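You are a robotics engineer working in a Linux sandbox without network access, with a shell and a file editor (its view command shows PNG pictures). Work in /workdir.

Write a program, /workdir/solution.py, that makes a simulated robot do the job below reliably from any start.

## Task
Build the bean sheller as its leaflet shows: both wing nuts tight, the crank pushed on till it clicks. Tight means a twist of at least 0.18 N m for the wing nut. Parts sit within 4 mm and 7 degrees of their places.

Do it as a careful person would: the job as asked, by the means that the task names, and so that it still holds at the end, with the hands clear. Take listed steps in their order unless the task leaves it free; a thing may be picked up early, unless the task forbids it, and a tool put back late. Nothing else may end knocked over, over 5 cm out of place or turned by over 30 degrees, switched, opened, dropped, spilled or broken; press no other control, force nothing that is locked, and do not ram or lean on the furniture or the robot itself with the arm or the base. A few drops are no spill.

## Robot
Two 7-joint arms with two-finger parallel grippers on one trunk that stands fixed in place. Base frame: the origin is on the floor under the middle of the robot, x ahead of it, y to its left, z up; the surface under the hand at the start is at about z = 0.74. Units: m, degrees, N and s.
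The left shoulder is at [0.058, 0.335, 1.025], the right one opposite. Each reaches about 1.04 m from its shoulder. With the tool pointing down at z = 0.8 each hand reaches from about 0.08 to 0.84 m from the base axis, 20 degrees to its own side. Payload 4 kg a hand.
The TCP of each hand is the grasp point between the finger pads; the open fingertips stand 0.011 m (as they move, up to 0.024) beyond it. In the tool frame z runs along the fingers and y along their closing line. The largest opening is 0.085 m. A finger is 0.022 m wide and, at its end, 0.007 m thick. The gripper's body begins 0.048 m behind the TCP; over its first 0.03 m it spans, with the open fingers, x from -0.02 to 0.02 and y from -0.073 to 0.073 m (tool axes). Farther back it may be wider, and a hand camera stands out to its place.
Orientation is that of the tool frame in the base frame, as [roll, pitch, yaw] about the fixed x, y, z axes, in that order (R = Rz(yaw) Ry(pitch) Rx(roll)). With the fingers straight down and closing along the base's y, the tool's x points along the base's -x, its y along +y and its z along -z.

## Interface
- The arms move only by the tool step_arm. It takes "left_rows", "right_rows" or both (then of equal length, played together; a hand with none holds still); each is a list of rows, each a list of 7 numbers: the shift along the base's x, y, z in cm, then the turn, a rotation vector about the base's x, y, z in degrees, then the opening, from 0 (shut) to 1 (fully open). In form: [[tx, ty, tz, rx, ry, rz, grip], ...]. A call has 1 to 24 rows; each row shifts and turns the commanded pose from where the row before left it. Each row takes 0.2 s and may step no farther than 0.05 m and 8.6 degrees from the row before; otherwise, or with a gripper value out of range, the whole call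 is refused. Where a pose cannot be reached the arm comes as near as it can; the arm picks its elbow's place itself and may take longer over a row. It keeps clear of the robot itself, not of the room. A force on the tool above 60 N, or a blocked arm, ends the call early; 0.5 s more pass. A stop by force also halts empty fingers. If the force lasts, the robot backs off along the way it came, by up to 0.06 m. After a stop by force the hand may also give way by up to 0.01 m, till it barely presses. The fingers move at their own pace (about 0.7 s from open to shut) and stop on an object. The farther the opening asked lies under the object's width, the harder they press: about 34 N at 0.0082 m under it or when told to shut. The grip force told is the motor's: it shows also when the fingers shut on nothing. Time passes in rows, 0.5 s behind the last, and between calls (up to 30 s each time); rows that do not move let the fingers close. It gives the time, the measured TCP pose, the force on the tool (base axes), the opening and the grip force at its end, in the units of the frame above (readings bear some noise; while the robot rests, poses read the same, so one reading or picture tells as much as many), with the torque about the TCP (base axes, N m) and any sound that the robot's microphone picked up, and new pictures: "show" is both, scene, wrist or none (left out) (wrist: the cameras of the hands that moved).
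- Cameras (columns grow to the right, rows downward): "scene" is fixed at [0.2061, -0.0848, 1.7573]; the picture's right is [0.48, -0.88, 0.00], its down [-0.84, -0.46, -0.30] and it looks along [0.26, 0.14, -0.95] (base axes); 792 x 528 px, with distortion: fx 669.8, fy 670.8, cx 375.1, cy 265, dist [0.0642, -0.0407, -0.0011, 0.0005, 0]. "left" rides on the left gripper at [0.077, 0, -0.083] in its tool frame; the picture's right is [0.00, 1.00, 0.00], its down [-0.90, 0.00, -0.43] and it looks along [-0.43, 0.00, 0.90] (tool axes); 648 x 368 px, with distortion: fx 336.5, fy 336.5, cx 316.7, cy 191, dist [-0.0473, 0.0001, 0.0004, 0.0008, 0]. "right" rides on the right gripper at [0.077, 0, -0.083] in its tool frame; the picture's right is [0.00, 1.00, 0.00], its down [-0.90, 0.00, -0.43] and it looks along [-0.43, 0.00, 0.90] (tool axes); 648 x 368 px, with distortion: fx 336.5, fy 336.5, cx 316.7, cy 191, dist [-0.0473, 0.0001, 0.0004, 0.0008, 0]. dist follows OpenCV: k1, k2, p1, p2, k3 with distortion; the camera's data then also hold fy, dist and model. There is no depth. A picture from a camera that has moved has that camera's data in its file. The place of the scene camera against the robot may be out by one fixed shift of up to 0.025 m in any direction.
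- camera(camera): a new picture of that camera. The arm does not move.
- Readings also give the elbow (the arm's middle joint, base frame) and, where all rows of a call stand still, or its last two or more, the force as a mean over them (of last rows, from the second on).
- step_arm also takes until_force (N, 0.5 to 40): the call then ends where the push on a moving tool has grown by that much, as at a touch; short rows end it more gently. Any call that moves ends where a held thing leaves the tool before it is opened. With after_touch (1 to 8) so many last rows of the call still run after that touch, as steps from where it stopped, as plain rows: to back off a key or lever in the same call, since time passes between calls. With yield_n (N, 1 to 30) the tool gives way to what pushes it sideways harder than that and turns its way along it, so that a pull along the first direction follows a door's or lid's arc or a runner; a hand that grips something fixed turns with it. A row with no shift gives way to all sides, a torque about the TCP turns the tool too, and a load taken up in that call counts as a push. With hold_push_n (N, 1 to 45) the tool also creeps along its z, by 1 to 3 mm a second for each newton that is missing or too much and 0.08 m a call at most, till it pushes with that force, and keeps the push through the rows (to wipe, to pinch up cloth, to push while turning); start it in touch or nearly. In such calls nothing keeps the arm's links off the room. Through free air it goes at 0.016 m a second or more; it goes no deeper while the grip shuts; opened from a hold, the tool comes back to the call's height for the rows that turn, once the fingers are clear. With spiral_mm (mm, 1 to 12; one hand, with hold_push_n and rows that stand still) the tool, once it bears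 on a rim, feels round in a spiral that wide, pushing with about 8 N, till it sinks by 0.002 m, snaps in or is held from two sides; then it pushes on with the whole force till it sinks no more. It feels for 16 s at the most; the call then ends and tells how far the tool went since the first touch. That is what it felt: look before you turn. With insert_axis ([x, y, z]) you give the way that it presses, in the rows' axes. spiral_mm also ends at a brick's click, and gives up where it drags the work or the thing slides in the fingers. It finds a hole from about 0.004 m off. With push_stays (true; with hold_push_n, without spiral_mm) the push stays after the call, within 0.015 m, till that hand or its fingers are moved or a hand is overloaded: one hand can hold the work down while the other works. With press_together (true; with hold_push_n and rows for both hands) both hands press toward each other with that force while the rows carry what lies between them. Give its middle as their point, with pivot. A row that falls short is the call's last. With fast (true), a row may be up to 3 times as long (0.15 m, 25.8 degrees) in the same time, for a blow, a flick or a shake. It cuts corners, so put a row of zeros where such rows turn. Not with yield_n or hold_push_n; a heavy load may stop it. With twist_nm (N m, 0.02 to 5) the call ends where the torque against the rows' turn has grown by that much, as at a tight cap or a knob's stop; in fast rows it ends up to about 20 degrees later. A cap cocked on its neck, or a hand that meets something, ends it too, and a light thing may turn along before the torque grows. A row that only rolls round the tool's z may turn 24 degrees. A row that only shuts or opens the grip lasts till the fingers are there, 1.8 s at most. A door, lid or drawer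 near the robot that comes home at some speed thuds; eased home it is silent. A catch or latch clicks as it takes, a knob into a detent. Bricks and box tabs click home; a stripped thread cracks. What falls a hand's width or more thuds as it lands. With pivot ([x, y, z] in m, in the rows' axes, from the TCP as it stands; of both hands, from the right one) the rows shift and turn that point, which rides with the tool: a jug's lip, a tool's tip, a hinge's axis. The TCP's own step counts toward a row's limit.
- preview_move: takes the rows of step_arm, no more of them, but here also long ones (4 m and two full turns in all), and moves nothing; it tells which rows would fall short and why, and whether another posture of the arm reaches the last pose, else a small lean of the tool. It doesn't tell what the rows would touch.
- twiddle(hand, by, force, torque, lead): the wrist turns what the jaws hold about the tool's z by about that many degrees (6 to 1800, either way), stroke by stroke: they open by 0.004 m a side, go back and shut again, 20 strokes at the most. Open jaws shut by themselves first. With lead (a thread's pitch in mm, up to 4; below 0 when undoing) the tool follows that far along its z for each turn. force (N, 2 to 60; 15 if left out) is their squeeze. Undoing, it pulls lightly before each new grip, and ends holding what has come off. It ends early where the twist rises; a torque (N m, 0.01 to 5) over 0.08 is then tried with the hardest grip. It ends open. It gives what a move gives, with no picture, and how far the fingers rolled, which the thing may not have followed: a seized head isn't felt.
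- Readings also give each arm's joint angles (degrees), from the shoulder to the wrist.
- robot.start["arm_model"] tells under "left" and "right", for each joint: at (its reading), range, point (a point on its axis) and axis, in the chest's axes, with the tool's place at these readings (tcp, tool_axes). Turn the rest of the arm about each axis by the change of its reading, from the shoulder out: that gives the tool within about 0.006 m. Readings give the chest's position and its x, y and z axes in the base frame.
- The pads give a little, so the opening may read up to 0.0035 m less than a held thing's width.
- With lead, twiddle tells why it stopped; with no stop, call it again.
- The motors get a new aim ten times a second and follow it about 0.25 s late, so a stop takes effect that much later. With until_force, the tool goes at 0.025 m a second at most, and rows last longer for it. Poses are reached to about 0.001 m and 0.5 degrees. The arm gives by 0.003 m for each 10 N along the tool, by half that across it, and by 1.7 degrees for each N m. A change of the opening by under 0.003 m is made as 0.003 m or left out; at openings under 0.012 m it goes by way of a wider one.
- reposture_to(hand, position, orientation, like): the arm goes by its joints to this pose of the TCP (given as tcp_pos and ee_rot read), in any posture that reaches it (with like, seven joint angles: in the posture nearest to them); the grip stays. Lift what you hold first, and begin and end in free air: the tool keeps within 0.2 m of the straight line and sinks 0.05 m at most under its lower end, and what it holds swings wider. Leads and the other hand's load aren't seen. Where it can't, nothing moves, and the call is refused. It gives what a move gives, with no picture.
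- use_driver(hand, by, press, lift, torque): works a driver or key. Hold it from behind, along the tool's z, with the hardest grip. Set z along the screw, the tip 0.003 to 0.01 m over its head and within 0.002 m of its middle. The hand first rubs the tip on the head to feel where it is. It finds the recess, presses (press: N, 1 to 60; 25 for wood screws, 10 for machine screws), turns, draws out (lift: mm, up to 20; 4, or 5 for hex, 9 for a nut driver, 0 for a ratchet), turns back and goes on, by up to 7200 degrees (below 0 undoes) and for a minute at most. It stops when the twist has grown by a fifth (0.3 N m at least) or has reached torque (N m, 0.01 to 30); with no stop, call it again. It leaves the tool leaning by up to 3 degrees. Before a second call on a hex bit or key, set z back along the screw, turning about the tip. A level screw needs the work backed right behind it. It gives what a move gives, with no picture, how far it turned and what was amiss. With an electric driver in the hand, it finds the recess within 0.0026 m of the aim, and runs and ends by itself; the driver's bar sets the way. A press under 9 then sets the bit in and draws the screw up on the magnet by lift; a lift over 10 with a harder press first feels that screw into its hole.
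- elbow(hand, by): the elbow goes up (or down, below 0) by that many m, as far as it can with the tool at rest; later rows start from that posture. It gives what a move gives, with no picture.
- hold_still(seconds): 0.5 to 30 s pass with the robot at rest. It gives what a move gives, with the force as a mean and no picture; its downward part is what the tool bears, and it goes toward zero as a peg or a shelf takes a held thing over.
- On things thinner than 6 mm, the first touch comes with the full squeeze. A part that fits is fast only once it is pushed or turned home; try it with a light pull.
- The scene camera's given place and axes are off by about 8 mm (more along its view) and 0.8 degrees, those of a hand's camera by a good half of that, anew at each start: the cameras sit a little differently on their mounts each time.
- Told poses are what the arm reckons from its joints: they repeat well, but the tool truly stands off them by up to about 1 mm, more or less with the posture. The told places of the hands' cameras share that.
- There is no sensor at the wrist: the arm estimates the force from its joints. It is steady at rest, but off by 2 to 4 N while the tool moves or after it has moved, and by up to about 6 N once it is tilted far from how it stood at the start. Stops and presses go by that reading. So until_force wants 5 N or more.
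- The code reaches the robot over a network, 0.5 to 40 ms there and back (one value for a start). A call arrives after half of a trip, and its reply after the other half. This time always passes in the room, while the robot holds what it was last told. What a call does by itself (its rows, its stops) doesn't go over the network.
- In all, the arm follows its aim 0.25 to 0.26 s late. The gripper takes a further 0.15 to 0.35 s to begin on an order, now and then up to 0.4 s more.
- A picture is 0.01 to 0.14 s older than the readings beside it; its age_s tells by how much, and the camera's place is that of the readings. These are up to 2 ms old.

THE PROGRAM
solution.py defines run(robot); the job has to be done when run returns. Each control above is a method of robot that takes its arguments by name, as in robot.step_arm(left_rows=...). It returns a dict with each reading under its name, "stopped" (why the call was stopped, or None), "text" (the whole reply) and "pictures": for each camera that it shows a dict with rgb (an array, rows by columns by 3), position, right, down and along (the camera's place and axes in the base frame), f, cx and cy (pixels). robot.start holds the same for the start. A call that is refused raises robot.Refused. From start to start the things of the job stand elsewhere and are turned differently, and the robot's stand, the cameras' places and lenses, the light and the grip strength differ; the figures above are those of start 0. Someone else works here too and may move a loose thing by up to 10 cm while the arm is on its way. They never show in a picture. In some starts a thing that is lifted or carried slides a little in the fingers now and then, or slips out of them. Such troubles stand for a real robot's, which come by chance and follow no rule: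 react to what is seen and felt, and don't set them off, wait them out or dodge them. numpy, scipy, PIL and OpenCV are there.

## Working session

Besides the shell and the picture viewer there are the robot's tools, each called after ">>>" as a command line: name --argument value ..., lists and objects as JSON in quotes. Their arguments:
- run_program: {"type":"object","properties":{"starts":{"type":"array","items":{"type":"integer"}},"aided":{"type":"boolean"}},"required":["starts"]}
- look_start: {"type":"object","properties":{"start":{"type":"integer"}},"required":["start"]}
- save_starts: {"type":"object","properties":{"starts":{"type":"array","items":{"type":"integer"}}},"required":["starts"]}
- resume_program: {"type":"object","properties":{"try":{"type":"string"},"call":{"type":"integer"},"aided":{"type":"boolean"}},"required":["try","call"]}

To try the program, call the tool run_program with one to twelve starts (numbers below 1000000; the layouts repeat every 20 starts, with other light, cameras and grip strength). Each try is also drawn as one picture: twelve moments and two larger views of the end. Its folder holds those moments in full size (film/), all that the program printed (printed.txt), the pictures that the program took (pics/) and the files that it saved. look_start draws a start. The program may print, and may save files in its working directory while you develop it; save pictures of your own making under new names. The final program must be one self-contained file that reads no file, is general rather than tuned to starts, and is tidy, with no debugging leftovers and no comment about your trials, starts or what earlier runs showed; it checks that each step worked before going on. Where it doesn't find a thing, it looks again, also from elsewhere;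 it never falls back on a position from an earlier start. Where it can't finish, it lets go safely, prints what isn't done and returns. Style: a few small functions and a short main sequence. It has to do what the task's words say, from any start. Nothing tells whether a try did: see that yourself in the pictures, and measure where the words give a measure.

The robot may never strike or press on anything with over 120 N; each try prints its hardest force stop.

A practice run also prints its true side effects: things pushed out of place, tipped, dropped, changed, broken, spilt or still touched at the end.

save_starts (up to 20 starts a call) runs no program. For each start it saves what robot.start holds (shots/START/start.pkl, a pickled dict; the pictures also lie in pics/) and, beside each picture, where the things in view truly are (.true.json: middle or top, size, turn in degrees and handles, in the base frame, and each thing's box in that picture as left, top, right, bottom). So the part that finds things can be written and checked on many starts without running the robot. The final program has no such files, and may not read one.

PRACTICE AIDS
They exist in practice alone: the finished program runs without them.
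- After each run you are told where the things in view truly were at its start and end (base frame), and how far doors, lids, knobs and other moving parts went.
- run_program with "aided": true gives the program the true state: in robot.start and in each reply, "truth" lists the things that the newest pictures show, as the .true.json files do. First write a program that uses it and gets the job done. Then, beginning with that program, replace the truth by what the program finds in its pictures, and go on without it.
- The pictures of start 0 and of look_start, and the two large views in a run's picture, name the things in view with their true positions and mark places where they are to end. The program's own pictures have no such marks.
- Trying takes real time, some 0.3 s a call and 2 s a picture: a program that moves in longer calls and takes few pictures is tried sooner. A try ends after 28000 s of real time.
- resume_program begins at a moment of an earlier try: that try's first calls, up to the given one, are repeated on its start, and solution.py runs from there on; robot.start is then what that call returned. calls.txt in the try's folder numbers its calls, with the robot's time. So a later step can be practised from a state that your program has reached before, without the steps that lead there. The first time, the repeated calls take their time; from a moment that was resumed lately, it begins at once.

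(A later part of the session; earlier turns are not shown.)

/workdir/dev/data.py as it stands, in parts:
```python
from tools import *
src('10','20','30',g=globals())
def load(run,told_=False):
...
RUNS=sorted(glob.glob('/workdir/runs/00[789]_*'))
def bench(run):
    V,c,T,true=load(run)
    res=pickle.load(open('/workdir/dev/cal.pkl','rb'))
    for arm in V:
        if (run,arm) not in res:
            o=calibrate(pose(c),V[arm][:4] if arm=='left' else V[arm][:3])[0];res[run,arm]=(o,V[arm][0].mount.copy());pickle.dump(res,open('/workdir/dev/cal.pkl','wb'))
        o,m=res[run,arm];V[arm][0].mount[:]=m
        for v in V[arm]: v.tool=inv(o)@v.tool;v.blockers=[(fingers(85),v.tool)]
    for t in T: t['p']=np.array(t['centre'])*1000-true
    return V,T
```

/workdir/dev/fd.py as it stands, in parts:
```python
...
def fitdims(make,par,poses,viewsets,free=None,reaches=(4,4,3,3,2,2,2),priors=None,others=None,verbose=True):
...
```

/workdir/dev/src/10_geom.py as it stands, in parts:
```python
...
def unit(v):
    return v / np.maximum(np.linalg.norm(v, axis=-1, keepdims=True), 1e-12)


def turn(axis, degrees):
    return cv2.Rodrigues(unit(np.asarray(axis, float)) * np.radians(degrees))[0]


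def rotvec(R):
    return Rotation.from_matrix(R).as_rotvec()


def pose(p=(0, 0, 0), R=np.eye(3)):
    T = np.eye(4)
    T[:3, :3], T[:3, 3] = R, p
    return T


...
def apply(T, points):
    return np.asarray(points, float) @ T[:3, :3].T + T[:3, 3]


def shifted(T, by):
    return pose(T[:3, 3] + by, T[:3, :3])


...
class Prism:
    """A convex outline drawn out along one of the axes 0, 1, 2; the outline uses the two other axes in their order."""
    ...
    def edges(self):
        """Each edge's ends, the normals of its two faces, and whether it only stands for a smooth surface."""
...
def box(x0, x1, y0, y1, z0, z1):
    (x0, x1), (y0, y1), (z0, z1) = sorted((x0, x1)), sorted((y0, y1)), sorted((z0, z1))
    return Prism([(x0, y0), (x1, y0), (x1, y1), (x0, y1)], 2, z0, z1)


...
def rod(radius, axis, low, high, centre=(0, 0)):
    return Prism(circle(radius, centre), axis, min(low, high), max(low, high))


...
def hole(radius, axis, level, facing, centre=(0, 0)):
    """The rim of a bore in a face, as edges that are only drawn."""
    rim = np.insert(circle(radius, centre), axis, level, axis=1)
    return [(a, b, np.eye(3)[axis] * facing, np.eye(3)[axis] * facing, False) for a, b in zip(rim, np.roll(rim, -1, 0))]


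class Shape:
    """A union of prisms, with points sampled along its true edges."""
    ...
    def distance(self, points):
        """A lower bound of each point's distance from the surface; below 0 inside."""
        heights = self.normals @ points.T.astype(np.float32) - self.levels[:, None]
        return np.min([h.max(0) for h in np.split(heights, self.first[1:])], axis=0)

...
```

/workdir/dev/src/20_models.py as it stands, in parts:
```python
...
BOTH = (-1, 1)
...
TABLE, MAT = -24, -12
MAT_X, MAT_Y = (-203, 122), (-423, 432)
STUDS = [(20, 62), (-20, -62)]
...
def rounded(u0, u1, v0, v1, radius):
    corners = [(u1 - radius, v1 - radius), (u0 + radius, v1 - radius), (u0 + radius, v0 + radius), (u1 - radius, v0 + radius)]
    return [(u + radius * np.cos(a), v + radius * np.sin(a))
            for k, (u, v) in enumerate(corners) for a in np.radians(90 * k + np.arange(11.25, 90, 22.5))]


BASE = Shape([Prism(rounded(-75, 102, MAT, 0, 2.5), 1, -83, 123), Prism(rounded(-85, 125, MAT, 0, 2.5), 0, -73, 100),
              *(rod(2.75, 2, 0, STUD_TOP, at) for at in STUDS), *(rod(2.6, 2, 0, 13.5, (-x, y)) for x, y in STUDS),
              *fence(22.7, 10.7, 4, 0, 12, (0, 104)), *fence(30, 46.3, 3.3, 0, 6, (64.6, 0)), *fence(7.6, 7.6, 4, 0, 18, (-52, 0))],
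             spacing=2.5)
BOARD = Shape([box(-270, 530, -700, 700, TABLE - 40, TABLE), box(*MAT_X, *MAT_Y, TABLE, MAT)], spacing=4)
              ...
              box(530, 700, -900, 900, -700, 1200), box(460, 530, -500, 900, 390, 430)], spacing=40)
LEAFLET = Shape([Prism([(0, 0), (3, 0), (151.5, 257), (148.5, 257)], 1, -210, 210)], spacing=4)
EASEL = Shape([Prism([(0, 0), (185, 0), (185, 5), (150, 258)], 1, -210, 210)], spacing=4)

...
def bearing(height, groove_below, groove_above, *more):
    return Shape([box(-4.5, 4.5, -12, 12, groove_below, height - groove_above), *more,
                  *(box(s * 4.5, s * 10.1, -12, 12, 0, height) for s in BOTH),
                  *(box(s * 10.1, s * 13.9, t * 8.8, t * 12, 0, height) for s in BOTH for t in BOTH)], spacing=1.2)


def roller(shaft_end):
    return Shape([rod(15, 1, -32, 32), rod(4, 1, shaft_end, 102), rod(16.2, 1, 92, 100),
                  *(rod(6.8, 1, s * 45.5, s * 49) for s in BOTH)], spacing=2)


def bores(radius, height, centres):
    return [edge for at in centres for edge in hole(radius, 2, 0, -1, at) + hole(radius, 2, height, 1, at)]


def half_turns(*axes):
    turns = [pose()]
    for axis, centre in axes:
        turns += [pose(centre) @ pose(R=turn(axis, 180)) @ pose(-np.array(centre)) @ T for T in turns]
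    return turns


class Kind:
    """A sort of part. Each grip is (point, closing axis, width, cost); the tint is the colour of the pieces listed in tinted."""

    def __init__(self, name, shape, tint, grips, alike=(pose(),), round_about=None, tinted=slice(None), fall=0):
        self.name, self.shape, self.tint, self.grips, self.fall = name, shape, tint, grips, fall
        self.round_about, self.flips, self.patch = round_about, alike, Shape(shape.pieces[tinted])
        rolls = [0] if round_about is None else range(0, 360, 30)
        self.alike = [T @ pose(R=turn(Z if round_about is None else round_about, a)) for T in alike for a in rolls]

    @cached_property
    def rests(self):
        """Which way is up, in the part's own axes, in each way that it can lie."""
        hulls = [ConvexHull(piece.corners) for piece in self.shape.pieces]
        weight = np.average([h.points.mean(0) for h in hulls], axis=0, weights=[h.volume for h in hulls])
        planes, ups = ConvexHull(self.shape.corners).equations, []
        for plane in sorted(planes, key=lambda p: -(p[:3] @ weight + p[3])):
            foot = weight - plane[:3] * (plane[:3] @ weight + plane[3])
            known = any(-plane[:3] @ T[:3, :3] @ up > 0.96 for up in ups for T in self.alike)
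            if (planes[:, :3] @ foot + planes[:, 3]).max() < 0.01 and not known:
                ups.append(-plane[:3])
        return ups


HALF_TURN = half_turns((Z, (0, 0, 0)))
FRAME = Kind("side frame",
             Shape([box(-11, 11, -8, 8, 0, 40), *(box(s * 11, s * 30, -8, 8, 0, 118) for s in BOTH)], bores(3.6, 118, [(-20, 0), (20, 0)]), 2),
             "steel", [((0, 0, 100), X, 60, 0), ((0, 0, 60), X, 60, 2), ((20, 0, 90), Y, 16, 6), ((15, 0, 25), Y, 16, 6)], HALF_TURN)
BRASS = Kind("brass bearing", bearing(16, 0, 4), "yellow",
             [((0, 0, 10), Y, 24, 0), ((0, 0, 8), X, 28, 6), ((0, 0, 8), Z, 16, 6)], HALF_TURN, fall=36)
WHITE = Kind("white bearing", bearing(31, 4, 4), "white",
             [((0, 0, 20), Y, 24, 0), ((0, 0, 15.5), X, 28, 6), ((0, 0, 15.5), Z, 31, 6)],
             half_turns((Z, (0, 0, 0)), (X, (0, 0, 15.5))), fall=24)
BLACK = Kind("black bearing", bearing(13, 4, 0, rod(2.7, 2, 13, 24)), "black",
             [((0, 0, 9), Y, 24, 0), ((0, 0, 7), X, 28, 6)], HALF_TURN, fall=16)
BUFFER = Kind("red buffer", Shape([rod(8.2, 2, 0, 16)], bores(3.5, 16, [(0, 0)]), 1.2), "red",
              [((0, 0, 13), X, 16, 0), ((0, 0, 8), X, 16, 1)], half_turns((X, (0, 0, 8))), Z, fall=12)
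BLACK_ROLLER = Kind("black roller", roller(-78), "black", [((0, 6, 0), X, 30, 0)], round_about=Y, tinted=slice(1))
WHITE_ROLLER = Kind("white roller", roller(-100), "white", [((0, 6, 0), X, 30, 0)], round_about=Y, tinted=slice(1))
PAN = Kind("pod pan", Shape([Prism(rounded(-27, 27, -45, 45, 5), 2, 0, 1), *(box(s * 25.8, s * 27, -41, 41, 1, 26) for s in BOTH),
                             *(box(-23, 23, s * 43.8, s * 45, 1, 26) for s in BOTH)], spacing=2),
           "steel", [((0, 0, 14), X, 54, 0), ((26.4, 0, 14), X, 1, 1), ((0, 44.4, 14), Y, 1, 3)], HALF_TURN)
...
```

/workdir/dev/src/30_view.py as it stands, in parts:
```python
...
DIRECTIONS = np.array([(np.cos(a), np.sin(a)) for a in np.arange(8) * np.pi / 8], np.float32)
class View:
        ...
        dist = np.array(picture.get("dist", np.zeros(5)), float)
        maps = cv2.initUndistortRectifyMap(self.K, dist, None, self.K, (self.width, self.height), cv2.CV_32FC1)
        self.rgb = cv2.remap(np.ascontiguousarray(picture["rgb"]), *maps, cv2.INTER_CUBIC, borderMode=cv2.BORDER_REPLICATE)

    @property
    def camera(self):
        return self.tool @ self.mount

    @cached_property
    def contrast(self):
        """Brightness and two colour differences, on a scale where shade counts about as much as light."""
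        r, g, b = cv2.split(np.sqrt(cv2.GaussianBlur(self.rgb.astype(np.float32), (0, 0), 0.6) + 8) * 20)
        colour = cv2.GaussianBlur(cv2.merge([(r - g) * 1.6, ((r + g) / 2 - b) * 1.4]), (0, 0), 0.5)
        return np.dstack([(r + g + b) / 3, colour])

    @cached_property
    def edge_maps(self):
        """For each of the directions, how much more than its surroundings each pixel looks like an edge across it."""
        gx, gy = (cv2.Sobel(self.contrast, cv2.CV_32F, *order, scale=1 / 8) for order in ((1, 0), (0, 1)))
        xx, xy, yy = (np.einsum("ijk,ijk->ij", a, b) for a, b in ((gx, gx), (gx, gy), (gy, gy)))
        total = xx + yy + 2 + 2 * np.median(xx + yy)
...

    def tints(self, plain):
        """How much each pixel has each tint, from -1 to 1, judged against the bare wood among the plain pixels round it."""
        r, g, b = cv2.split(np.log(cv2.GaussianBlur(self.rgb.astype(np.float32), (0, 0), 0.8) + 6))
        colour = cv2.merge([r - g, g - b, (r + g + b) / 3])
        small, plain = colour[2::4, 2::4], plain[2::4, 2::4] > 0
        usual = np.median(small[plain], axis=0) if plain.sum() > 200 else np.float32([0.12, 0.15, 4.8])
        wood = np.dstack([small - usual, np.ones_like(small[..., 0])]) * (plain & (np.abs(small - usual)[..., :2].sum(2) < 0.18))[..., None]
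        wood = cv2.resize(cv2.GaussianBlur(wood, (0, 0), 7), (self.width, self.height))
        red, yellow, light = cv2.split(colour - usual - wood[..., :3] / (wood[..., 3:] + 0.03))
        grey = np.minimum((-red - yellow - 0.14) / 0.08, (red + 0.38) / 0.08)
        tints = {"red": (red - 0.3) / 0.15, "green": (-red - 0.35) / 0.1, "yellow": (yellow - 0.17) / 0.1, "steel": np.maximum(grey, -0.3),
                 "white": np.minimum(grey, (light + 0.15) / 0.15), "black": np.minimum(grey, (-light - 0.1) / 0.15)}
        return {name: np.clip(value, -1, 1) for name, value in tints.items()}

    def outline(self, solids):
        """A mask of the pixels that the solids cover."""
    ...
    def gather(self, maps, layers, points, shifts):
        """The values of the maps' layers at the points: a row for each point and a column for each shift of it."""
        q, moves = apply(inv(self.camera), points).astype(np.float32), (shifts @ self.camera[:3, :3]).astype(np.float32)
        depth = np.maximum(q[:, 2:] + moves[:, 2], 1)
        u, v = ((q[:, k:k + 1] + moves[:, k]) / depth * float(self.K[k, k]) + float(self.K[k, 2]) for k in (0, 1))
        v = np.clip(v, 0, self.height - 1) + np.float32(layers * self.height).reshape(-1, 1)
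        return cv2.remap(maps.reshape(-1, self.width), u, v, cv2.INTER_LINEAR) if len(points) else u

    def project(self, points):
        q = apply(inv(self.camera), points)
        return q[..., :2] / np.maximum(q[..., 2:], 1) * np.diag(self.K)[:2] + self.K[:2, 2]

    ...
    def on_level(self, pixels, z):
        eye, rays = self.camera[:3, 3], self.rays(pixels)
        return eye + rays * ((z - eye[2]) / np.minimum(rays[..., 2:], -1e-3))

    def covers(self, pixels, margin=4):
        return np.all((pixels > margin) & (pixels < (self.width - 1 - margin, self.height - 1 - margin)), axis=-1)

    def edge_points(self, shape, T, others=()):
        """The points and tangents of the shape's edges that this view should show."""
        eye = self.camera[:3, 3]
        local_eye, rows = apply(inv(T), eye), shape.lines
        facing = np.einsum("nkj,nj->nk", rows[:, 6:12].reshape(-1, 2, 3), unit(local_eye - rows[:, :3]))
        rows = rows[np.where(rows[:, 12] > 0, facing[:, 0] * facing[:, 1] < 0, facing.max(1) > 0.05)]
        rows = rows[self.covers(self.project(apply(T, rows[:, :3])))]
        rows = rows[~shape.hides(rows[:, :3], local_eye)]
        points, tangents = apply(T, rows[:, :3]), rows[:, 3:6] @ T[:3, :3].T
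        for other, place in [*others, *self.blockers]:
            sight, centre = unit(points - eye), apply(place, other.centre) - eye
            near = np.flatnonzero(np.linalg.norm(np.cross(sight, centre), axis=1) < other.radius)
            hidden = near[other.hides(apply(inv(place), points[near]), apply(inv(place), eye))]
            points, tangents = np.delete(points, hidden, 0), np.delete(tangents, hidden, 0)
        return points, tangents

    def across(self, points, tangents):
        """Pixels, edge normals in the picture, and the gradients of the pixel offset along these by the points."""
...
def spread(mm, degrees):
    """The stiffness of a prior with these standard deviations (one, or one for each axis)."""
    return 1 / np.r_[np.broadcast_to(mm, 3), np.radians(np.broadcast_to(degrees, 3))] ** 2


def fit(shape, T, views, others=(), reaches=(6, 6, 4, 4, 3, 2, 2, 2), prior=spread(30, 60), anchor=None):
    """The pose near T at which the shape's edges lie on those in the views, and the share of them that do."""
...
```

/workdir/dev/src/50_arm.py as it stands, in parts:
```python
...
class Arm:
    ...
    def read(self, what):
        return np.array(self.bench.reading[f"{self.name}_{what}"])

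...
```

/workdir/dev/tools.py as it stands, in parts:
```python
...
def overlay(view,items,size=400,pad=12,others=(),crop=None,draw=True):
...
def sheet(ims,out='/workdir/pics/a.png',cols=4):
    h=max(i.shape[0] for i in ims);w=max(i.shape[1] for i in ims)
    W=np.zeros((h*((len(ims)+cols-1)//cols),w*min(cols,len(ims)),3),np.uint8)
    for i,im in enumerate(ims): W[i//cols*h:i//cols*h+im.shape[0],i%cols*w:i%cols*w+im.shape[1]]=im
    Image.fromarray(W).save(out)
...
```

View /workdir/pics/a.png

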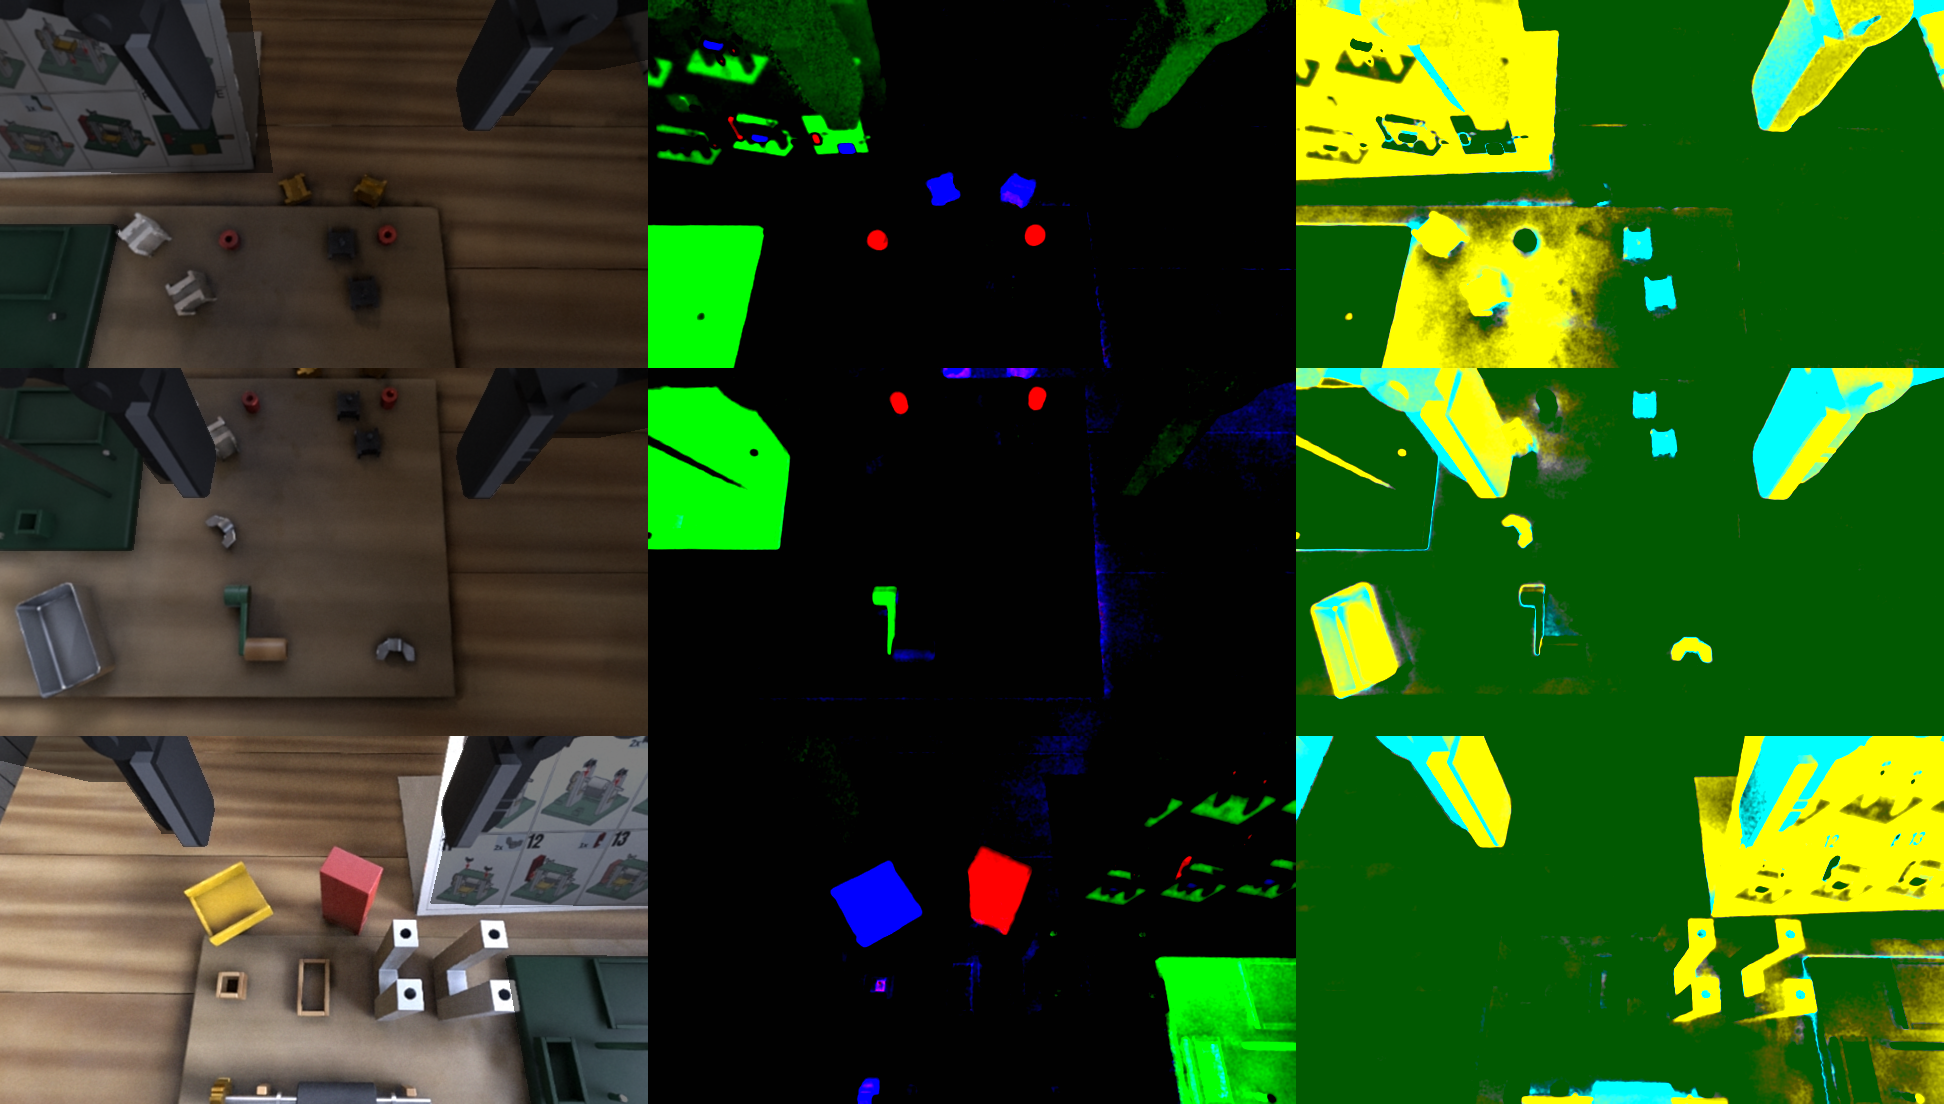

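```bash
cd /workdir/dev; python - <<'E'
s=open('src/30_view.py').read()
i=s.index("        usual = np.median");j=s.index("        grey = ")
s=s[:i]+'''        wood = np.median(small[plain], axis=0) if plain.sum() > 200 else np.float32([0.12, 0.15, 4.8])
        for _ in range(4):
            bare = plain & (np.abs(small - wood)[..., :2].sum(2) < 0.12)
            change = cv2.GaussianBlur(np.dstack([small - wood, np.ones_like(small[..., 0])]) * bare[..., None], (0, 0), 6)
            wood = wood + change[..., :3] / (change[..., 3:] + 0.1)
        red, yellow, light = cv2.split(colour - cv2.resize(wood, (self.width, self.height)))
'''+s[j:]
open('src/30_view.py','w').write(s)
s=open('src/20_models.py').read()
i=s.index('class Kind:')
s=s[:i]+'''class Kind:
    """A sort of part.

    tint, tinted: its colour and the pieces that have it.   rests: which way may be up when it lies loose.
    grips: (point, closing axis, width, cost).   flips, round_about: the turns that leave it as it is.
    perch: how high above the mat its stand holds it.   fall: how far above its seat it may be let go.
    """

    def __init__(self, name, shape, tint, rests, grips, flips=(pose(),), round_about=None, tinted=slice(None), perch=0, fall=0):
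        self.name, self.shape, self.tint, self.rests, self.grips = name, shape, tint, unit(np.array(rests, float)), grips
        self.flips, self.round_about, self.patch, self.perch, self.fall = flips, round_about, Shape(shape.pieces[tinted]), perch, fall
        rolls = [pose()] if round_about is None else [pose(R=turn(round_about, a)) for a in range(0, 360, 30)]
        self.alike = [flip @ roll for flip in flips for roll in rolls]


HALF_TURN = half_turns((Z, (0, 0, 0)))
FRAME = Kind("side frame",
             Shape([*(box(s * 11, s * 30, -8, 8, *z) for z in ((117, 118), (0, 117)) for s in BOTH), box(-11, 11, -8, 8, 0, 40)],
                   bores(3.6, 118, [(-20, 0), (20, 0)]), 2), "steel", [Z],
             [((0, 0, 100), X, 60, 0), ((0, 0, 60), X, 60, 2), ((20, 0, 90), Y, 16, 6), ((15, 0, 25), Y, 16, 6)], HALF_TURN, tinted=slice(2))
BRASS = Kind("brass bearing", bearing(16, 0, 4), "yellow", [Z, -Z, X, Y],
             [((0, 0, 10), Y, 24, 0), ((0, 0, 8), X, 28, 6), ((0, 0, 8), Z, 16, 6)], HALF_TURN, fall=36)
WHITE = Kind("white bearing", bearing(31, 4, 4), "white", [Z, X, Y],
             [((0, 0, 20), Y, 24, 0), ((0, 0, 15.5), X, 28, 6), ((0, 0, 15.5), Z, 31, 6)],
             half_turns((Z, (0, 0, 0)), (X, (0, 0, 15.5))), fall=24)
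BLACK = Kind("black bearing", bearing(13, 4, 0, rod(2.7, 2, 13, 24)), "black", [Z, X, Y, X - Z, 1.2 * Y - Z],
             [((0, 0, 9), Y, 24, 0), ((0, 0, 7), X, 28, 6)], HALF_TURN, fall=16)
BUFFER = Kind("red buffer", Shape([rod(8.2, 2, 0, 16)], bores(3.5, 16, [(0, 0)]), 1.2), "red", [Z, X],
              [((0, 0, 13), X, 16, 0), ((0, 0, 8), X, 16, 1)], half_turns((X, (0, 0, 8))), Z, fall=12)
BLACK_ROLLER = Kind("black roller", roller(-78), "black", [Z], [((0, 6, 0), X, 30, 0)], round_about=Y, tinted=slice(1), perch=3.7)
WHITE_ROLLER = Kind("white roller", roller(-100), "white", [Z], [((0, 6, 0), X, 30, 0)], round_about=Y, tinted=slice(1), perch=3.7)
PAN = Kind("pod pan", Shape([Prism(rounded(-27, 27, -45, 45, 5), 2, 0, 1), *(box(s * 25.8, s * 27, -41, 41, 1, 26) for s in BOTH),
                             *(box(-23, 23, s * 43.8, s * 45, 1, 26) for s in BOTH)], spacing=2), "steel", [Z],
           [((0, 0, 14), X, 54, 0), ((26.4, 0, 14), X, 1, 1), ((0, 44.4, 14), Y, 1, 3)], HALF_TURN)
CHUTE = Kind("feed chute", Shape([box(-28, 30, -28, 28, 53, 55.5), box(-28, -25.5, -25.5, 25.5, 55.5, 62),
                                  *(box(-28, 30, s * 25.5, s * 28, 55.5, 69) for s in BOTH), box(-7, 7, -7, 7, 0, 53)], spacing=2),
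             "yellow", [Z, *(axis * s + 0.4 * Z for axis in (X, Y) for s in BOTH)],
             [((0, 0, 62), Y, 56, 0), ((-12, 0, 62), Y, 56, 1), ((0, 0, 28), X, 14, 6), ((0, 0, 28), Y, 14, 6)], tinted=slice(4))
PLATE = Kind("top plate", Shape([box(-28, 28, -74, 74, 0, 8)], bores(3.75, 8, STUDS), 2), "green", [Z], [((0, 0, 6), X, 56, 0)], HALF_TURN,
             perch=9)
NUT = Kind("wing nut", Shape([rod(7.2, 2, 0, 10), *(Prism([(s * 6, 0.5), (s * 16.8, 7), (s * 18, 19.5), (s * 11, 19), (s * 6, 9.5)], 1, -1.4, 1.4)
                                                     for s in BOTH)], bores(2.9, 10, [(0, 0)]), 1),
           "steel", [Y, Y - 0.6 * Z, Z], [((0, 0, 14), X, 35, 0)], HALF_TURN)
GUARD = Kind("gear guard", Shape([box(-22, 22, -9.5, 9.5, 0, 12), box(-22, 22, 7.5, 9.5, 12, 111), box(-22, 22, -16.5, 7.5, 109, 111),
                                  *(box(s * 20, s * 22, -16.5, 7.5, 41, 109) for s in BOTH)], spacing=2),
             "red", [Z, X, -X, Y, -Y], [((0, -2, 98), X, 44, 0), *(((s * 14, -3.5, 103), Y, 26, 6) for s in BOTH)])
CRANK = Kind("crank", Shape([rod(9.8, 1, -22, 0), box(-55, 0, -22, -16, -6.5, 6.5), rod(10, 1, -58, -22, (-50, 0))], hole(4.1, 1, 0, 1)),
             "green", [Z, -Z], [((0, -4, 0), X, 20, 0)], tinted=slice(2))
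KIT = [PLATE, GUARD, CHUTE, CRANK, WHITE_ROLLER, BLACK_ROLLER, PAN, FRAME, FRAME, BUFFER, BUFFER, BRASS, BRASS, BLACK, BLACK, WHITE, WHITE, NUT, NUT]
'''
s=s.replace('''LEAFLET = Shape([Prism([(0, 0), (3, 0), (151.5, 257), (148.5, 257)], 1, -210, 210)], spacing=4)''','''SHEET = Shape([Prism([(0, 0), (1, 0), (149.5, 257), (148.5, 257)], 1, -210, 210)], spacing=6)''')
s+='''LEAFLET = Kind("leaflet", SHEET, "steel", [Z], [])
'''
open('src/20_models.py','w').write(s)
E
cat > src/35_find.py <<'E'


# ---------------------------------------------------------------- finding parts

def grid(*spans):
    return np.stack(np.meshgrid(*spans, indexing="ij"), -1).reshape(-1, len(spans))


def mat_depth(points):
    """How far inside the mat's rim the points lie, along x and along y."""
    return np.minimum(points[..., :2] - (MAT_X[0], MAT_Y[0]), (MAT_X[1], MAT_Y[1]) - points[..., :2])


def upright(up):
    """The least turn that takes this direction to the vertical."""
    return turn(np.cross(up, Z) + 1e-9 * X, np.degrees(np.arccos(np.clip(up[2], -1, 1))))


def resting(kind, R, point, level):
    """The pose with the middle of the tinted pieces over the point and the lowest corner on the level."""
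    return pose(np.r_[(point - R @ kind.patch.centre)[:2], level - (kind.shape.corners @ R[2]).min()], R)


def resting_poses(kind, point):
    """Each way that the part may lie near the point: flat (with its levels) or leaning on the mat's rim."""
    depth, reach = mat_depth(point), min(kind.shape.radius, 30)
    levels = [TABLE] * int(depth.min() < reach) + sorted({MAT, MAT + kind.perch}) * int(depth.min() > -reach)
    levels += [0] * int(BASE.distance(np.r_[point[:2], -1][None])[0] < 0)
    rim = np.eye(3)[depth.argmin()] * np.sign(point[depth.argmin()])
    leans = [turn(np.cross(Z, rim), np.degrees(np.arctan(9 / kind.shape.radius)))] * int(abs(depth.min()) < 0.8 * kind.shape.radius)
    for up in kind.rests:
        period = 360 / sum(T[:3, :3] @ up @ up > 0.99 for T in kind.alike)
        for yaw in np.linspace(0, period, round(period / np.clip(280 / kind.shape.radius, 5, 15)), endpoint=False):
            R = turn(Z, yaw) @ upright(up)
            yield resting(kind, R, point, 0), levels, False
            yield from ((resting(kind, lean @ R, point, 0), [TABLE, TABLE + 3], True) for lean in leans)


class Search:
    """Looks for one kind of part in some views, leaving out what known things cover."""

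    def __init__(self, kind, views, known):
        self.kind, self.views, self.known = kind, views, known
        self.free = [1 - cv2.dilate(view.outline(known + view.blockers), np.ones((3, 3), np.uint8)) for view in views]
        for free in self.free:
            free[[0, -1]] = 0
        self.tint = [view.tints[kind.tint] * free for view, free in zip(views, self.free)]
        self.edges = [(view.edge_maps - 0.08) * free for view, free in zip(views, self.free)]

    def seeds(self, middle, reach):
        """Points within reach of the middle that have the part's tint in all views, the likeliest first."""
        kind, size = self.kind, np.prod(self.kind.patch.high - self.kind.patch.low) ** (1 / 3)
        heights = {round(apply(resting(kind, upright(up), X, level), kind.patch.centre)[2] / 10) * 10
                   for up in kind.rests for level in (TABLE, MAT + kind.perch)}
        cells = grid(*(np.arange(-r, r + 1, 5.0) + m for m, r in zip(middle, reach)), sorted(heights))
        votes, seen = np.zeros(len(cells)), np.full(len(cells), 0.6)
        for view, tint, free in zip(self.views, self.tint, self.free):
            pixels = view.project(cells)
            inside = view.covers(pixels)
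            x, y = pixels[inside].astype(int).T
            blur = 0.25 * size * view.K[0, 0] / (view.camera[2, 3] + 40)
            votes[inside] += cv2.GaussianBlur(np.maximum(tint, 0), (0, 0), blur)[y, x]
            seen[inside] += cv2.GaussianBlur(np.float32(free), (0, 0), blur)[y, x] * 0.8 + 0.2
        votes /= seen
        while votes.max() > 0.15:
            seed = cells[votes.argmax()]
            votes[np.linalg.norm((cells - seed)[:, :2], axis=1) < 0.7 * size + 8] = 0
            yield seed

    def best_views(self, point, count=4):
        """The indices of the views that show the point most freely and closely."""
        near = point + grid((-1, 0, 1), (-1, 0, 1), (0,)) * 0.6 * self.kind.patch.radius
        worth = [view.gather(np.float32(free), np.zeros(9), near, np.zeros((1, 3))).mean() ** 2 / np.linalg.norm(view.camera[:3, 3] - point)
                 for view, free in zip(self.views, self.free)]
        return [k for k in np.argsort(worth)[::-1][:count] if worth[k] > 0.15 * max(worth)]

    def evidence(self, T, chosen, shifts=np.zeros((1, 3)), most=400):
        """For each shift of T, the sums of the edges' and the tint's evidence; and the most that either could be."""
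        sums, full, centre = np.zeros((2, len(shifts))), np.full(2, 1e-6), apply(T, self.kind.patch.centre)
        for k in chosen:
            view = self.views[k]
            scale = view.K[0, 0] / np.linalg.norm(view.camera[:3, 3] - centre)
            points, tangents = view.edge_points(self.kind.shape, T, crude=True)
            step = 1 + len(points) // most
            directions = np.abs(view.across(points[::step], tangents[::step])[1] @ DIRECTIONS.T).argmax(1)
            sums[0] += view.gather(self.edges[k], directions, points[::step], shifts).sum(0) * step * self.kind.shape.spacing * scale
            stride = max(2, round(scale * self.kind.patch.radius / (0.4 * np.sqrt(most))))
            inside = view.on_level(np.argwhere(view.outline([(self.kind.patch, T)])[::stride, ::stride])[:, ::-1] * stride, centre[2])
            sums[1] += view.gather(self.tint[k], np.zeros(len(inside)), inside, shifts).sum(0) * stride ** 2 / scale / 16
            full += len(points) * self.kind.shape.spacing * scale, len(inside) * stride ** 2 / scale / 16
        return sums, full

    def place(self, seed, reach=None):
        """The pose near the seed that suits the views best, its score, and how well edges and tint agree with it."""
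        kind, chosen = self.kind, self.best_views(seed)
        span = np.arange(-1, 1.01, 1 / 7) * (reach or np.clip(0.5 * kind.shape.radius, 10, 24))
        trials = []
        for T, levels, leaning in resting_poses(kind, seed):
            shifts = grid(span, span, levels)
            scores = self.evidence(T, chosen[:3], shifts, 120)[0].sum(0)
            trials.append((scores.max(), shifted(T, shifts[scores.argmax()]), leaning))
        results = []
        for _, T, leaning in sorted(trials, key=lambda trial: -trial[0])[:6]:
            prior = spread((10, 10, 3), (8, 8, 20)) if leaning else spread((10, 10, 0.5), (0.7, 0.7, 20))
            T = fit(kind.shape, T, [self.views[k] for k in chosen], self.known, (4, 4, 3, 3, 2, 2), prior)[0]
            sums, full = self.evidence(T, chosen)
            results.append((sums.sum() * (0.96 if leaning else 1), T, sums[:, 0] / full))
        return max(results, key=lambda result: result[0])
E
python - <<'E'
s=open('/workdir/dev/src/30_view.py').read()
s=s.replace("def edge_points(self, shape, T, others=()):","def edge_points(self, shape, T, others=(), crude=False):").replace("for other, place in [*others, *self.blockers]:","for other, place in [] if crude else [*others, *self.blockers]:")
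s=s.replace('''    def tints(self, plain):
        """How much each pixel has each tint, from -1 to 1, judged against the bare wood among the plain pixels round it."""
''','''    @cached_property
    def tints(self):
        """How much each pixel has each tint, from -1 to 1, judged against the bare wood round it."""
        plain = self.outline([(BOARD, pose())]) > self.outline([(BASE, pose()), (EASEL, pose((150, -20, TABLE))), *self.blockers])
''').replace("plain[2::4, 2::4] > 0","plain[2::4, 2::4]")
open('/workdir/dev/src/30_view.py','w').write(s)
E
sed -i "s/src('10','20','30',g=globals())/src('10','20','30','35',g=globals())/; s/^def bench(run):/def bench(run):\n    'views in the bench frame'/; s/V\['left'\]\[:4\] if arm=='left' else V\[arm\]\[:3\])\[0\]/V[arm][:4] if arm=='left' else V[arm][:3])[0]/" data.py
cat > f1.py <<'E'
from data import *
ims=[];res={}
for run in RUNS:
    V,T=bench(run);views=V['left']+V['right'];t0=time.time()
    S=Search(LEAFLET,views,[(BASE,pose())]);ch=[0,1,2,3,5,9,10,13]
    best=[]
    sh=grid(np.arange(-40,41,3.),np.arange(-90,91,3.),[0])
    for yaw in range(-16,17,2):
        P=pose((165,-10,TABLE),turn(Z,yaw));sc=S.evidence(P,ch,sh,100)[0];sc=sc[0]+0.1*sc[1];best.append((sc.max(),shifted(P,sh[sc.argmax()])))
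    P=max(best,key=lambda b:b[0])[1]
    P2,share=fit(SHEET,P,views,prior=spread((10,10,.3),(.1,3,5)))
    print(run[-7:],P[:3,3],P2[:3,3],np.degrees(rotvec(P2[:3,:3])),round(share,2),round(time.time()-t0,1));res[run]=P2
    if len(ims)<9:
      for k in (5,13,2): ims.append(overlay(views[k],[(SHEET,P2),(BOARD,pose()),(EASEL,P2)],size=640,crop=(324,184,324))[130:510])
pickle.dump(res,open('leaf.pkl','wb'))
sheet(ims,cols=3)
E
python f1.py
```

```text
_start6 [143.  29. -24.] [144.57  29.3  -23.34] [-0.02 -2.13 -0.93] 0.5 1.4
start20 [164. -22. -24.] [165.41 -24.01 -23.16] [ 0.02 -2.21  2.7 ] 0.56 1.5
start21 [176.  74. -24.] [175.82  74.1  -23.54] [-0.17 -3.29  1.57] 0.54 1.1
start22 [164.  -7. -24.] [164.32  -8.68 -23.63] [-0.    0.11  4.73] 0.37 1.1
start23 [185. -19. -24.] [184.34 -20.52 -23.17] [ 0.01 -1.53  5.11] 0.55 1.1
start24 [161.  -4. -24.] [159.75  -1.8  -23.4 ] [-0.05 -1.73  2.37] 0.59 1.1
start25 [182. -31. -24.] [182.05 -31.98 -23.46] [ 0.02 -0.94 -3.98] 0.49 1.5
start27 [155.  35. -24.] [156.26  35.27 -23.32] [-0.08 -1.66 -4.04] 0.55 1.1
start28 [179.  44. -24.] [180.16  44.52 -23.72] [ 0.01 -0.12 -9.32] 0.33 1.1
start29 [158.   5. -24.] [157.67   7.15 -23.02] [-0.01 -2.15  1.77] 0.49 1.1
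start30 [176.  41. -24.] [177.03  43.4  -23.69] [-0.02 -1.35 -0.83] 0.34 1.5
```

View /workdir/pics/a.png

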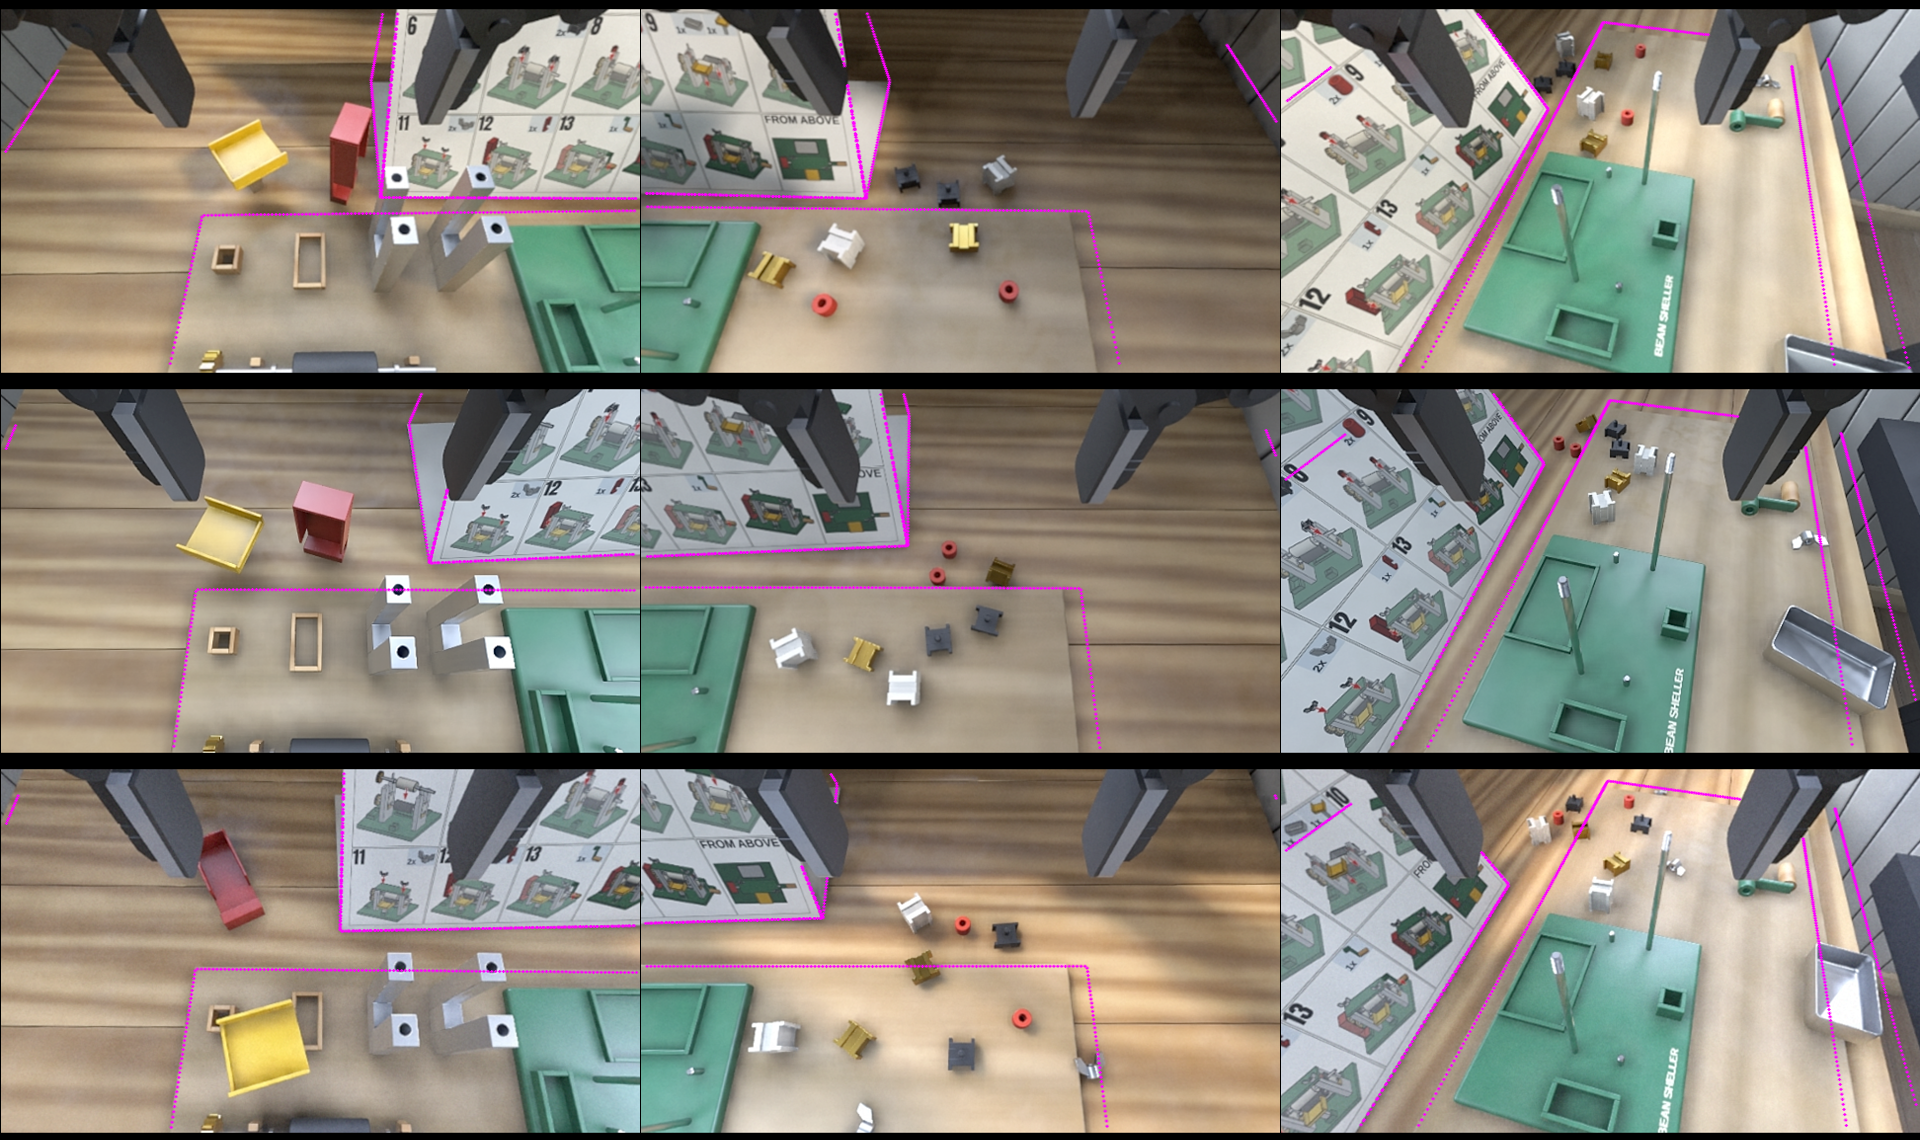

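```bash
cd /workdir/dev; cat > c7.py <<'E'
from fd import *
def mat(x0,x1,y0,y1): return Shape([box(x0,x1,y0,y1,MAT-0.1,MAT)],spacing=5)
sets=[[v] for run in RUNS[:7] for a,vs in bench(run)[0].items() for v in vs[3:]]
for x0 in (-208,-218):
  par,po=fitdims(mat,dict(x0=x0,x1=123,y0=-403,y1=433),[pose()]*len(sets),sets,priors=[spread(.3,.05)]*len(sets),reaches=(6,4,3,3,2,2))
E
python c7.py
sed -i 's/Prism(\[(0, 0), (1, 0), (149.5, 257), (148.5, 257)\]/Prism([(0, 0), (1, 0), (140.5, 262), (139.5, 262)]/; s/Prism(\[(0, 0), (185, 0), (185, 5), (150, 258)\]/Prism([(0, 0), (185, 0), (185, 5), (143, 263), (139, 263)]/' src/20_models.py
```

```text
share 0.35 {'x0': -209.48, 'x1': 123.0, 'y0': -403.09, 'y1': 432.55}
share 0.47 {'x0': -214.06, 'x1': 122.98, 'y0': -403.1, 'y1': 432.56}
```

```bash
cd /workdir/dev; sed -i 's/(-203, 122), (-423, 432)/(-214, 123), (-403, 432.5)/' src/20_models.py
cat > f2.py <<'E'
from data import *
import sys
leaf=pickle.load(open('leaf.pkl','rb'))
def tilt(k,T):
    up=T[2,:3]; return np.degrees(np.arccos(np.clip(max(A[:3,:3]@up@Z for A in k.flips),-1,1)))
def one(run):
    V,T=bench(run);views=V['left']+V['right'];out=[];txt=[]
    fixed=[(EASEL,leaf[run])];known=[]
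    for kind in KIT:
        t0=time.time()
        S=Search(kind,views,fixed+known+[(BASE,pose())]*(kind.tint=='green'))
        res=[]
        for seed in itertools.islice(S.seeds((20,0),(290,540)),4):
            r=S.place(seed);res.append((r,seed))
            if r[2][0]>0.15 and r[2][1]>0.5: break
        if not res: txt.append(f'{kind.name} NONE');continue
        (sc,P,q),seed=max(res,key=lambda r:r[0][0])
        known.append((kind.shape,P));c=apply(P,kind.shape.centre)
        ts=[t for t in T if t['name']==kind.name];t=min(ts,key=lambda t:np.linalg.norm(t['p']-c)) if ts else None
        e=np.linalg.norm(c-t['p']) if t else np.nan
        txt.append(f"{kind.name:14s} q {q} err {e:5.1f} tilt {tilt(kind,P):4.0f} true {t['tilt'] if t else -1:3.0f} t {time.time()-t0:4.1f} n {len(res)} "+' '.join(str(r[0][2]) for r in res if r[1] is not seed))
        out.append((kind.name,P,q,e,tilt(kind,P),t['tilt'] if t else -1,S.best_views(c),[r[0][2] for r in res if r[1] is not seed],time.time()-t0))
    pickle.dump(out,open(f'found_{run[-7:]}.pkl','wb'))
    return '\n'.join([run]+txt)
if __name__=='__main__':
    from multiprocessing import Pool
    cv2.setNumThreads(1)
    with Pool(2) as p:
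        for t in p.imap(one,[RUNS[int(a)] for a in sys.argv[1:]]): print(t)
E
export OMP_NUM_THREADS=1 OPENBLAS_NUM_THREADS=1; time python f2.py 3 5
```

```text
/workdir/runs/008_start22
top plate      q [0.24 0.72] err  11.7 tilt    1 true   0 t  2.4 n 1 
gear guard     q [0.26 0.49] err   1.7 tilt   91 true  90 t  9.1 n 4 [0.16 0.38] [0.12 0.37] [ 0.01 -0.04]
feed chute     q [0.29 0.96] err   1.5 tilt    1 true   0 t  1.9 n 1 
crank          q [0.32 0.32] err   nan tilt    0 true  -1 t  2.5 n 4 [0.06 0.25] [0.06 0.29] [0.32 0.32]
white roller   q [-0.02  0.68] err 379.8 tilt    0 true  90 t  4.4 n 4 [-0.01  0.63] [-0.03  0.68] [0.   0.73]
black roller   q [0.24 0.77] err   3.9 tilt    0 true  90 t  1.2 n 1 
pod pan        q [0.15 0.32] err   1.9 tilt    0 true   0 t  2.3 n 4 [0.02 0.41] [0.03 0.38] [0.22 0.65]
side frame     q [0.26 0.84] err   1.8 tilt    0 true   0 t  0.7 n 1 
side frame     q [0.21 0.61] err   1.6 tilt    0 true   0 t  0.7 n 1 
red buffer     q [0.49 0.93] err   1.0 tilt    0 true   0 t  0.4 n 1 
red buffer     q [0.38 0.71] err   0.7 tilt    0 true   0 t  0.5 n 1 
brass bearing  q [0.25 0.78] err   0.5 tilt    1 true   0 t  0.8 n 1 
brass bearing  q [0.25 0.36] err   0.8 tilt    1 true   0 t  3.6 n 4 [0.06 0.25] [ 0.06 -0.08] [ 0.01 -0.49]
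black bearing  q [0.26 0.76] err   1.1 tilt    0 true   0 t  1.1 n 1 
black bearing  q [0.24 0.48] err   0.5 tilt    0 true   0 t  2.7 n 4 [0.06 0.77] [0.08 0.49] [0.03 0.75]
white bearing  q [0.08 0.78] err 594.4 tilt   90 true   0 t  2.7 n 4 [0.01 0.62] [0.04 0.54] [0.07 0.62]
white bearing  q [0.07 0.41] err 564.3 tilt   90 true   0 t  2.6 n 4 [0.01 0.62] [0.04 0.54] [0.01 0.61]
wing nut       q [0.06 0.77] err   nan tilt  121 true  -1 t  2.3 n 4 [0.04 0.9 ] [0.   0.85] [0.03 0.83]
wing nut       q [0.   0.77] err   nan tilt   90 true  -1 t  2.2 n 4 [0.03 0.83] [-0.   0.8] [0.01 0.78]
/workdir/runs/008_start24
top plate      q [0.44 0.82] err   1.2 tilt    0 true   0 t  2.4 n 1 
gear guard     q [0.28 0.7 ] err   1.5 tilt    1 true   0 t  4.6 n 1 
feed chute     q [0.32 0.99] err   1.0 tilt    1 true   0 t  3.8 n 1 
crank          q [0.32 0.26] err   nan tilt    0 true  -1 t  1.5 n 2 [0.3  0.22]
white roller   q [0.29 0.72] err   0.6 tilt    0 true  90 t  4.2 n 4 [-0.01  0.66] [-0.01  0.65] [-0.02 -0.  ]
black roller   q [0.26 0.84] err   3.1 tilt    0 true  90 t  1.0 n 1 
pod pan        q [0.18 0.69] err   0.9 tilt    1 true   0 t  0.9 n 1 
side frame     q [0.28 0.7 ] err   0.9 tilt    0 true   0 t  0.6 n 1 
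side frame     q [0.27 0.74] err   0.7 tilt    0 true   0 t  0.7 n 1 
red buffer     q [0.42 0.92] err   1.3 tilt    0 true   0 t  0.6 n 1 
red buffer     q [0.36 0.75] err   0.9 tilt    0 true   0 t  0.5 n 1 
brass bearing  q [0.14 0.89] err   1.4 tilt    0 true   0 t  3.6 n 4 [0.06 0.83] [0.   0.26] [0.   0.52]
brass bearing  q [0.06 0.83] err   6.3 tilt  180 true  22 t  2.8 n 4 [-0.    0.45] [-0.05 -0.41] [-0.06 -0.41]
black bearing  q [0.13 0.87] err   1.1 tilt    0 true   0 t  3.3 n 4 [0.11 0.87] [-0.04  0.36] [-0.02  0.92]
black bearing  q [0.11 0.87] err   1.1 tilt    0 true   0 t  2.7 n 4 [-0.04  0.36] [-0.02  0.92] [-0.01  0.92]
white bearing  q [0.24 0.73] err   0.8 tilt    0 true   0 t  0.8 n 1 
white bearing  q [-0.04  0.66] err 403.7 tilt    0 true   0 t  1.8 n 4 [-0.01  0.1 ] [ 0.   -0.01] [0.01 0.16]
wing nut       q [0.29 0.94] err   nan tilt   90 true  -1 t  1.0 n 2 [0.01 0.5 ]
wing nut       q [0.28 0.82] err   nan tilt   90 true  -1 t  1.2 n 2 [0.01 0.5 ]
real	0m45.411s
user	1m13.298s
sys	0m1.201s
```

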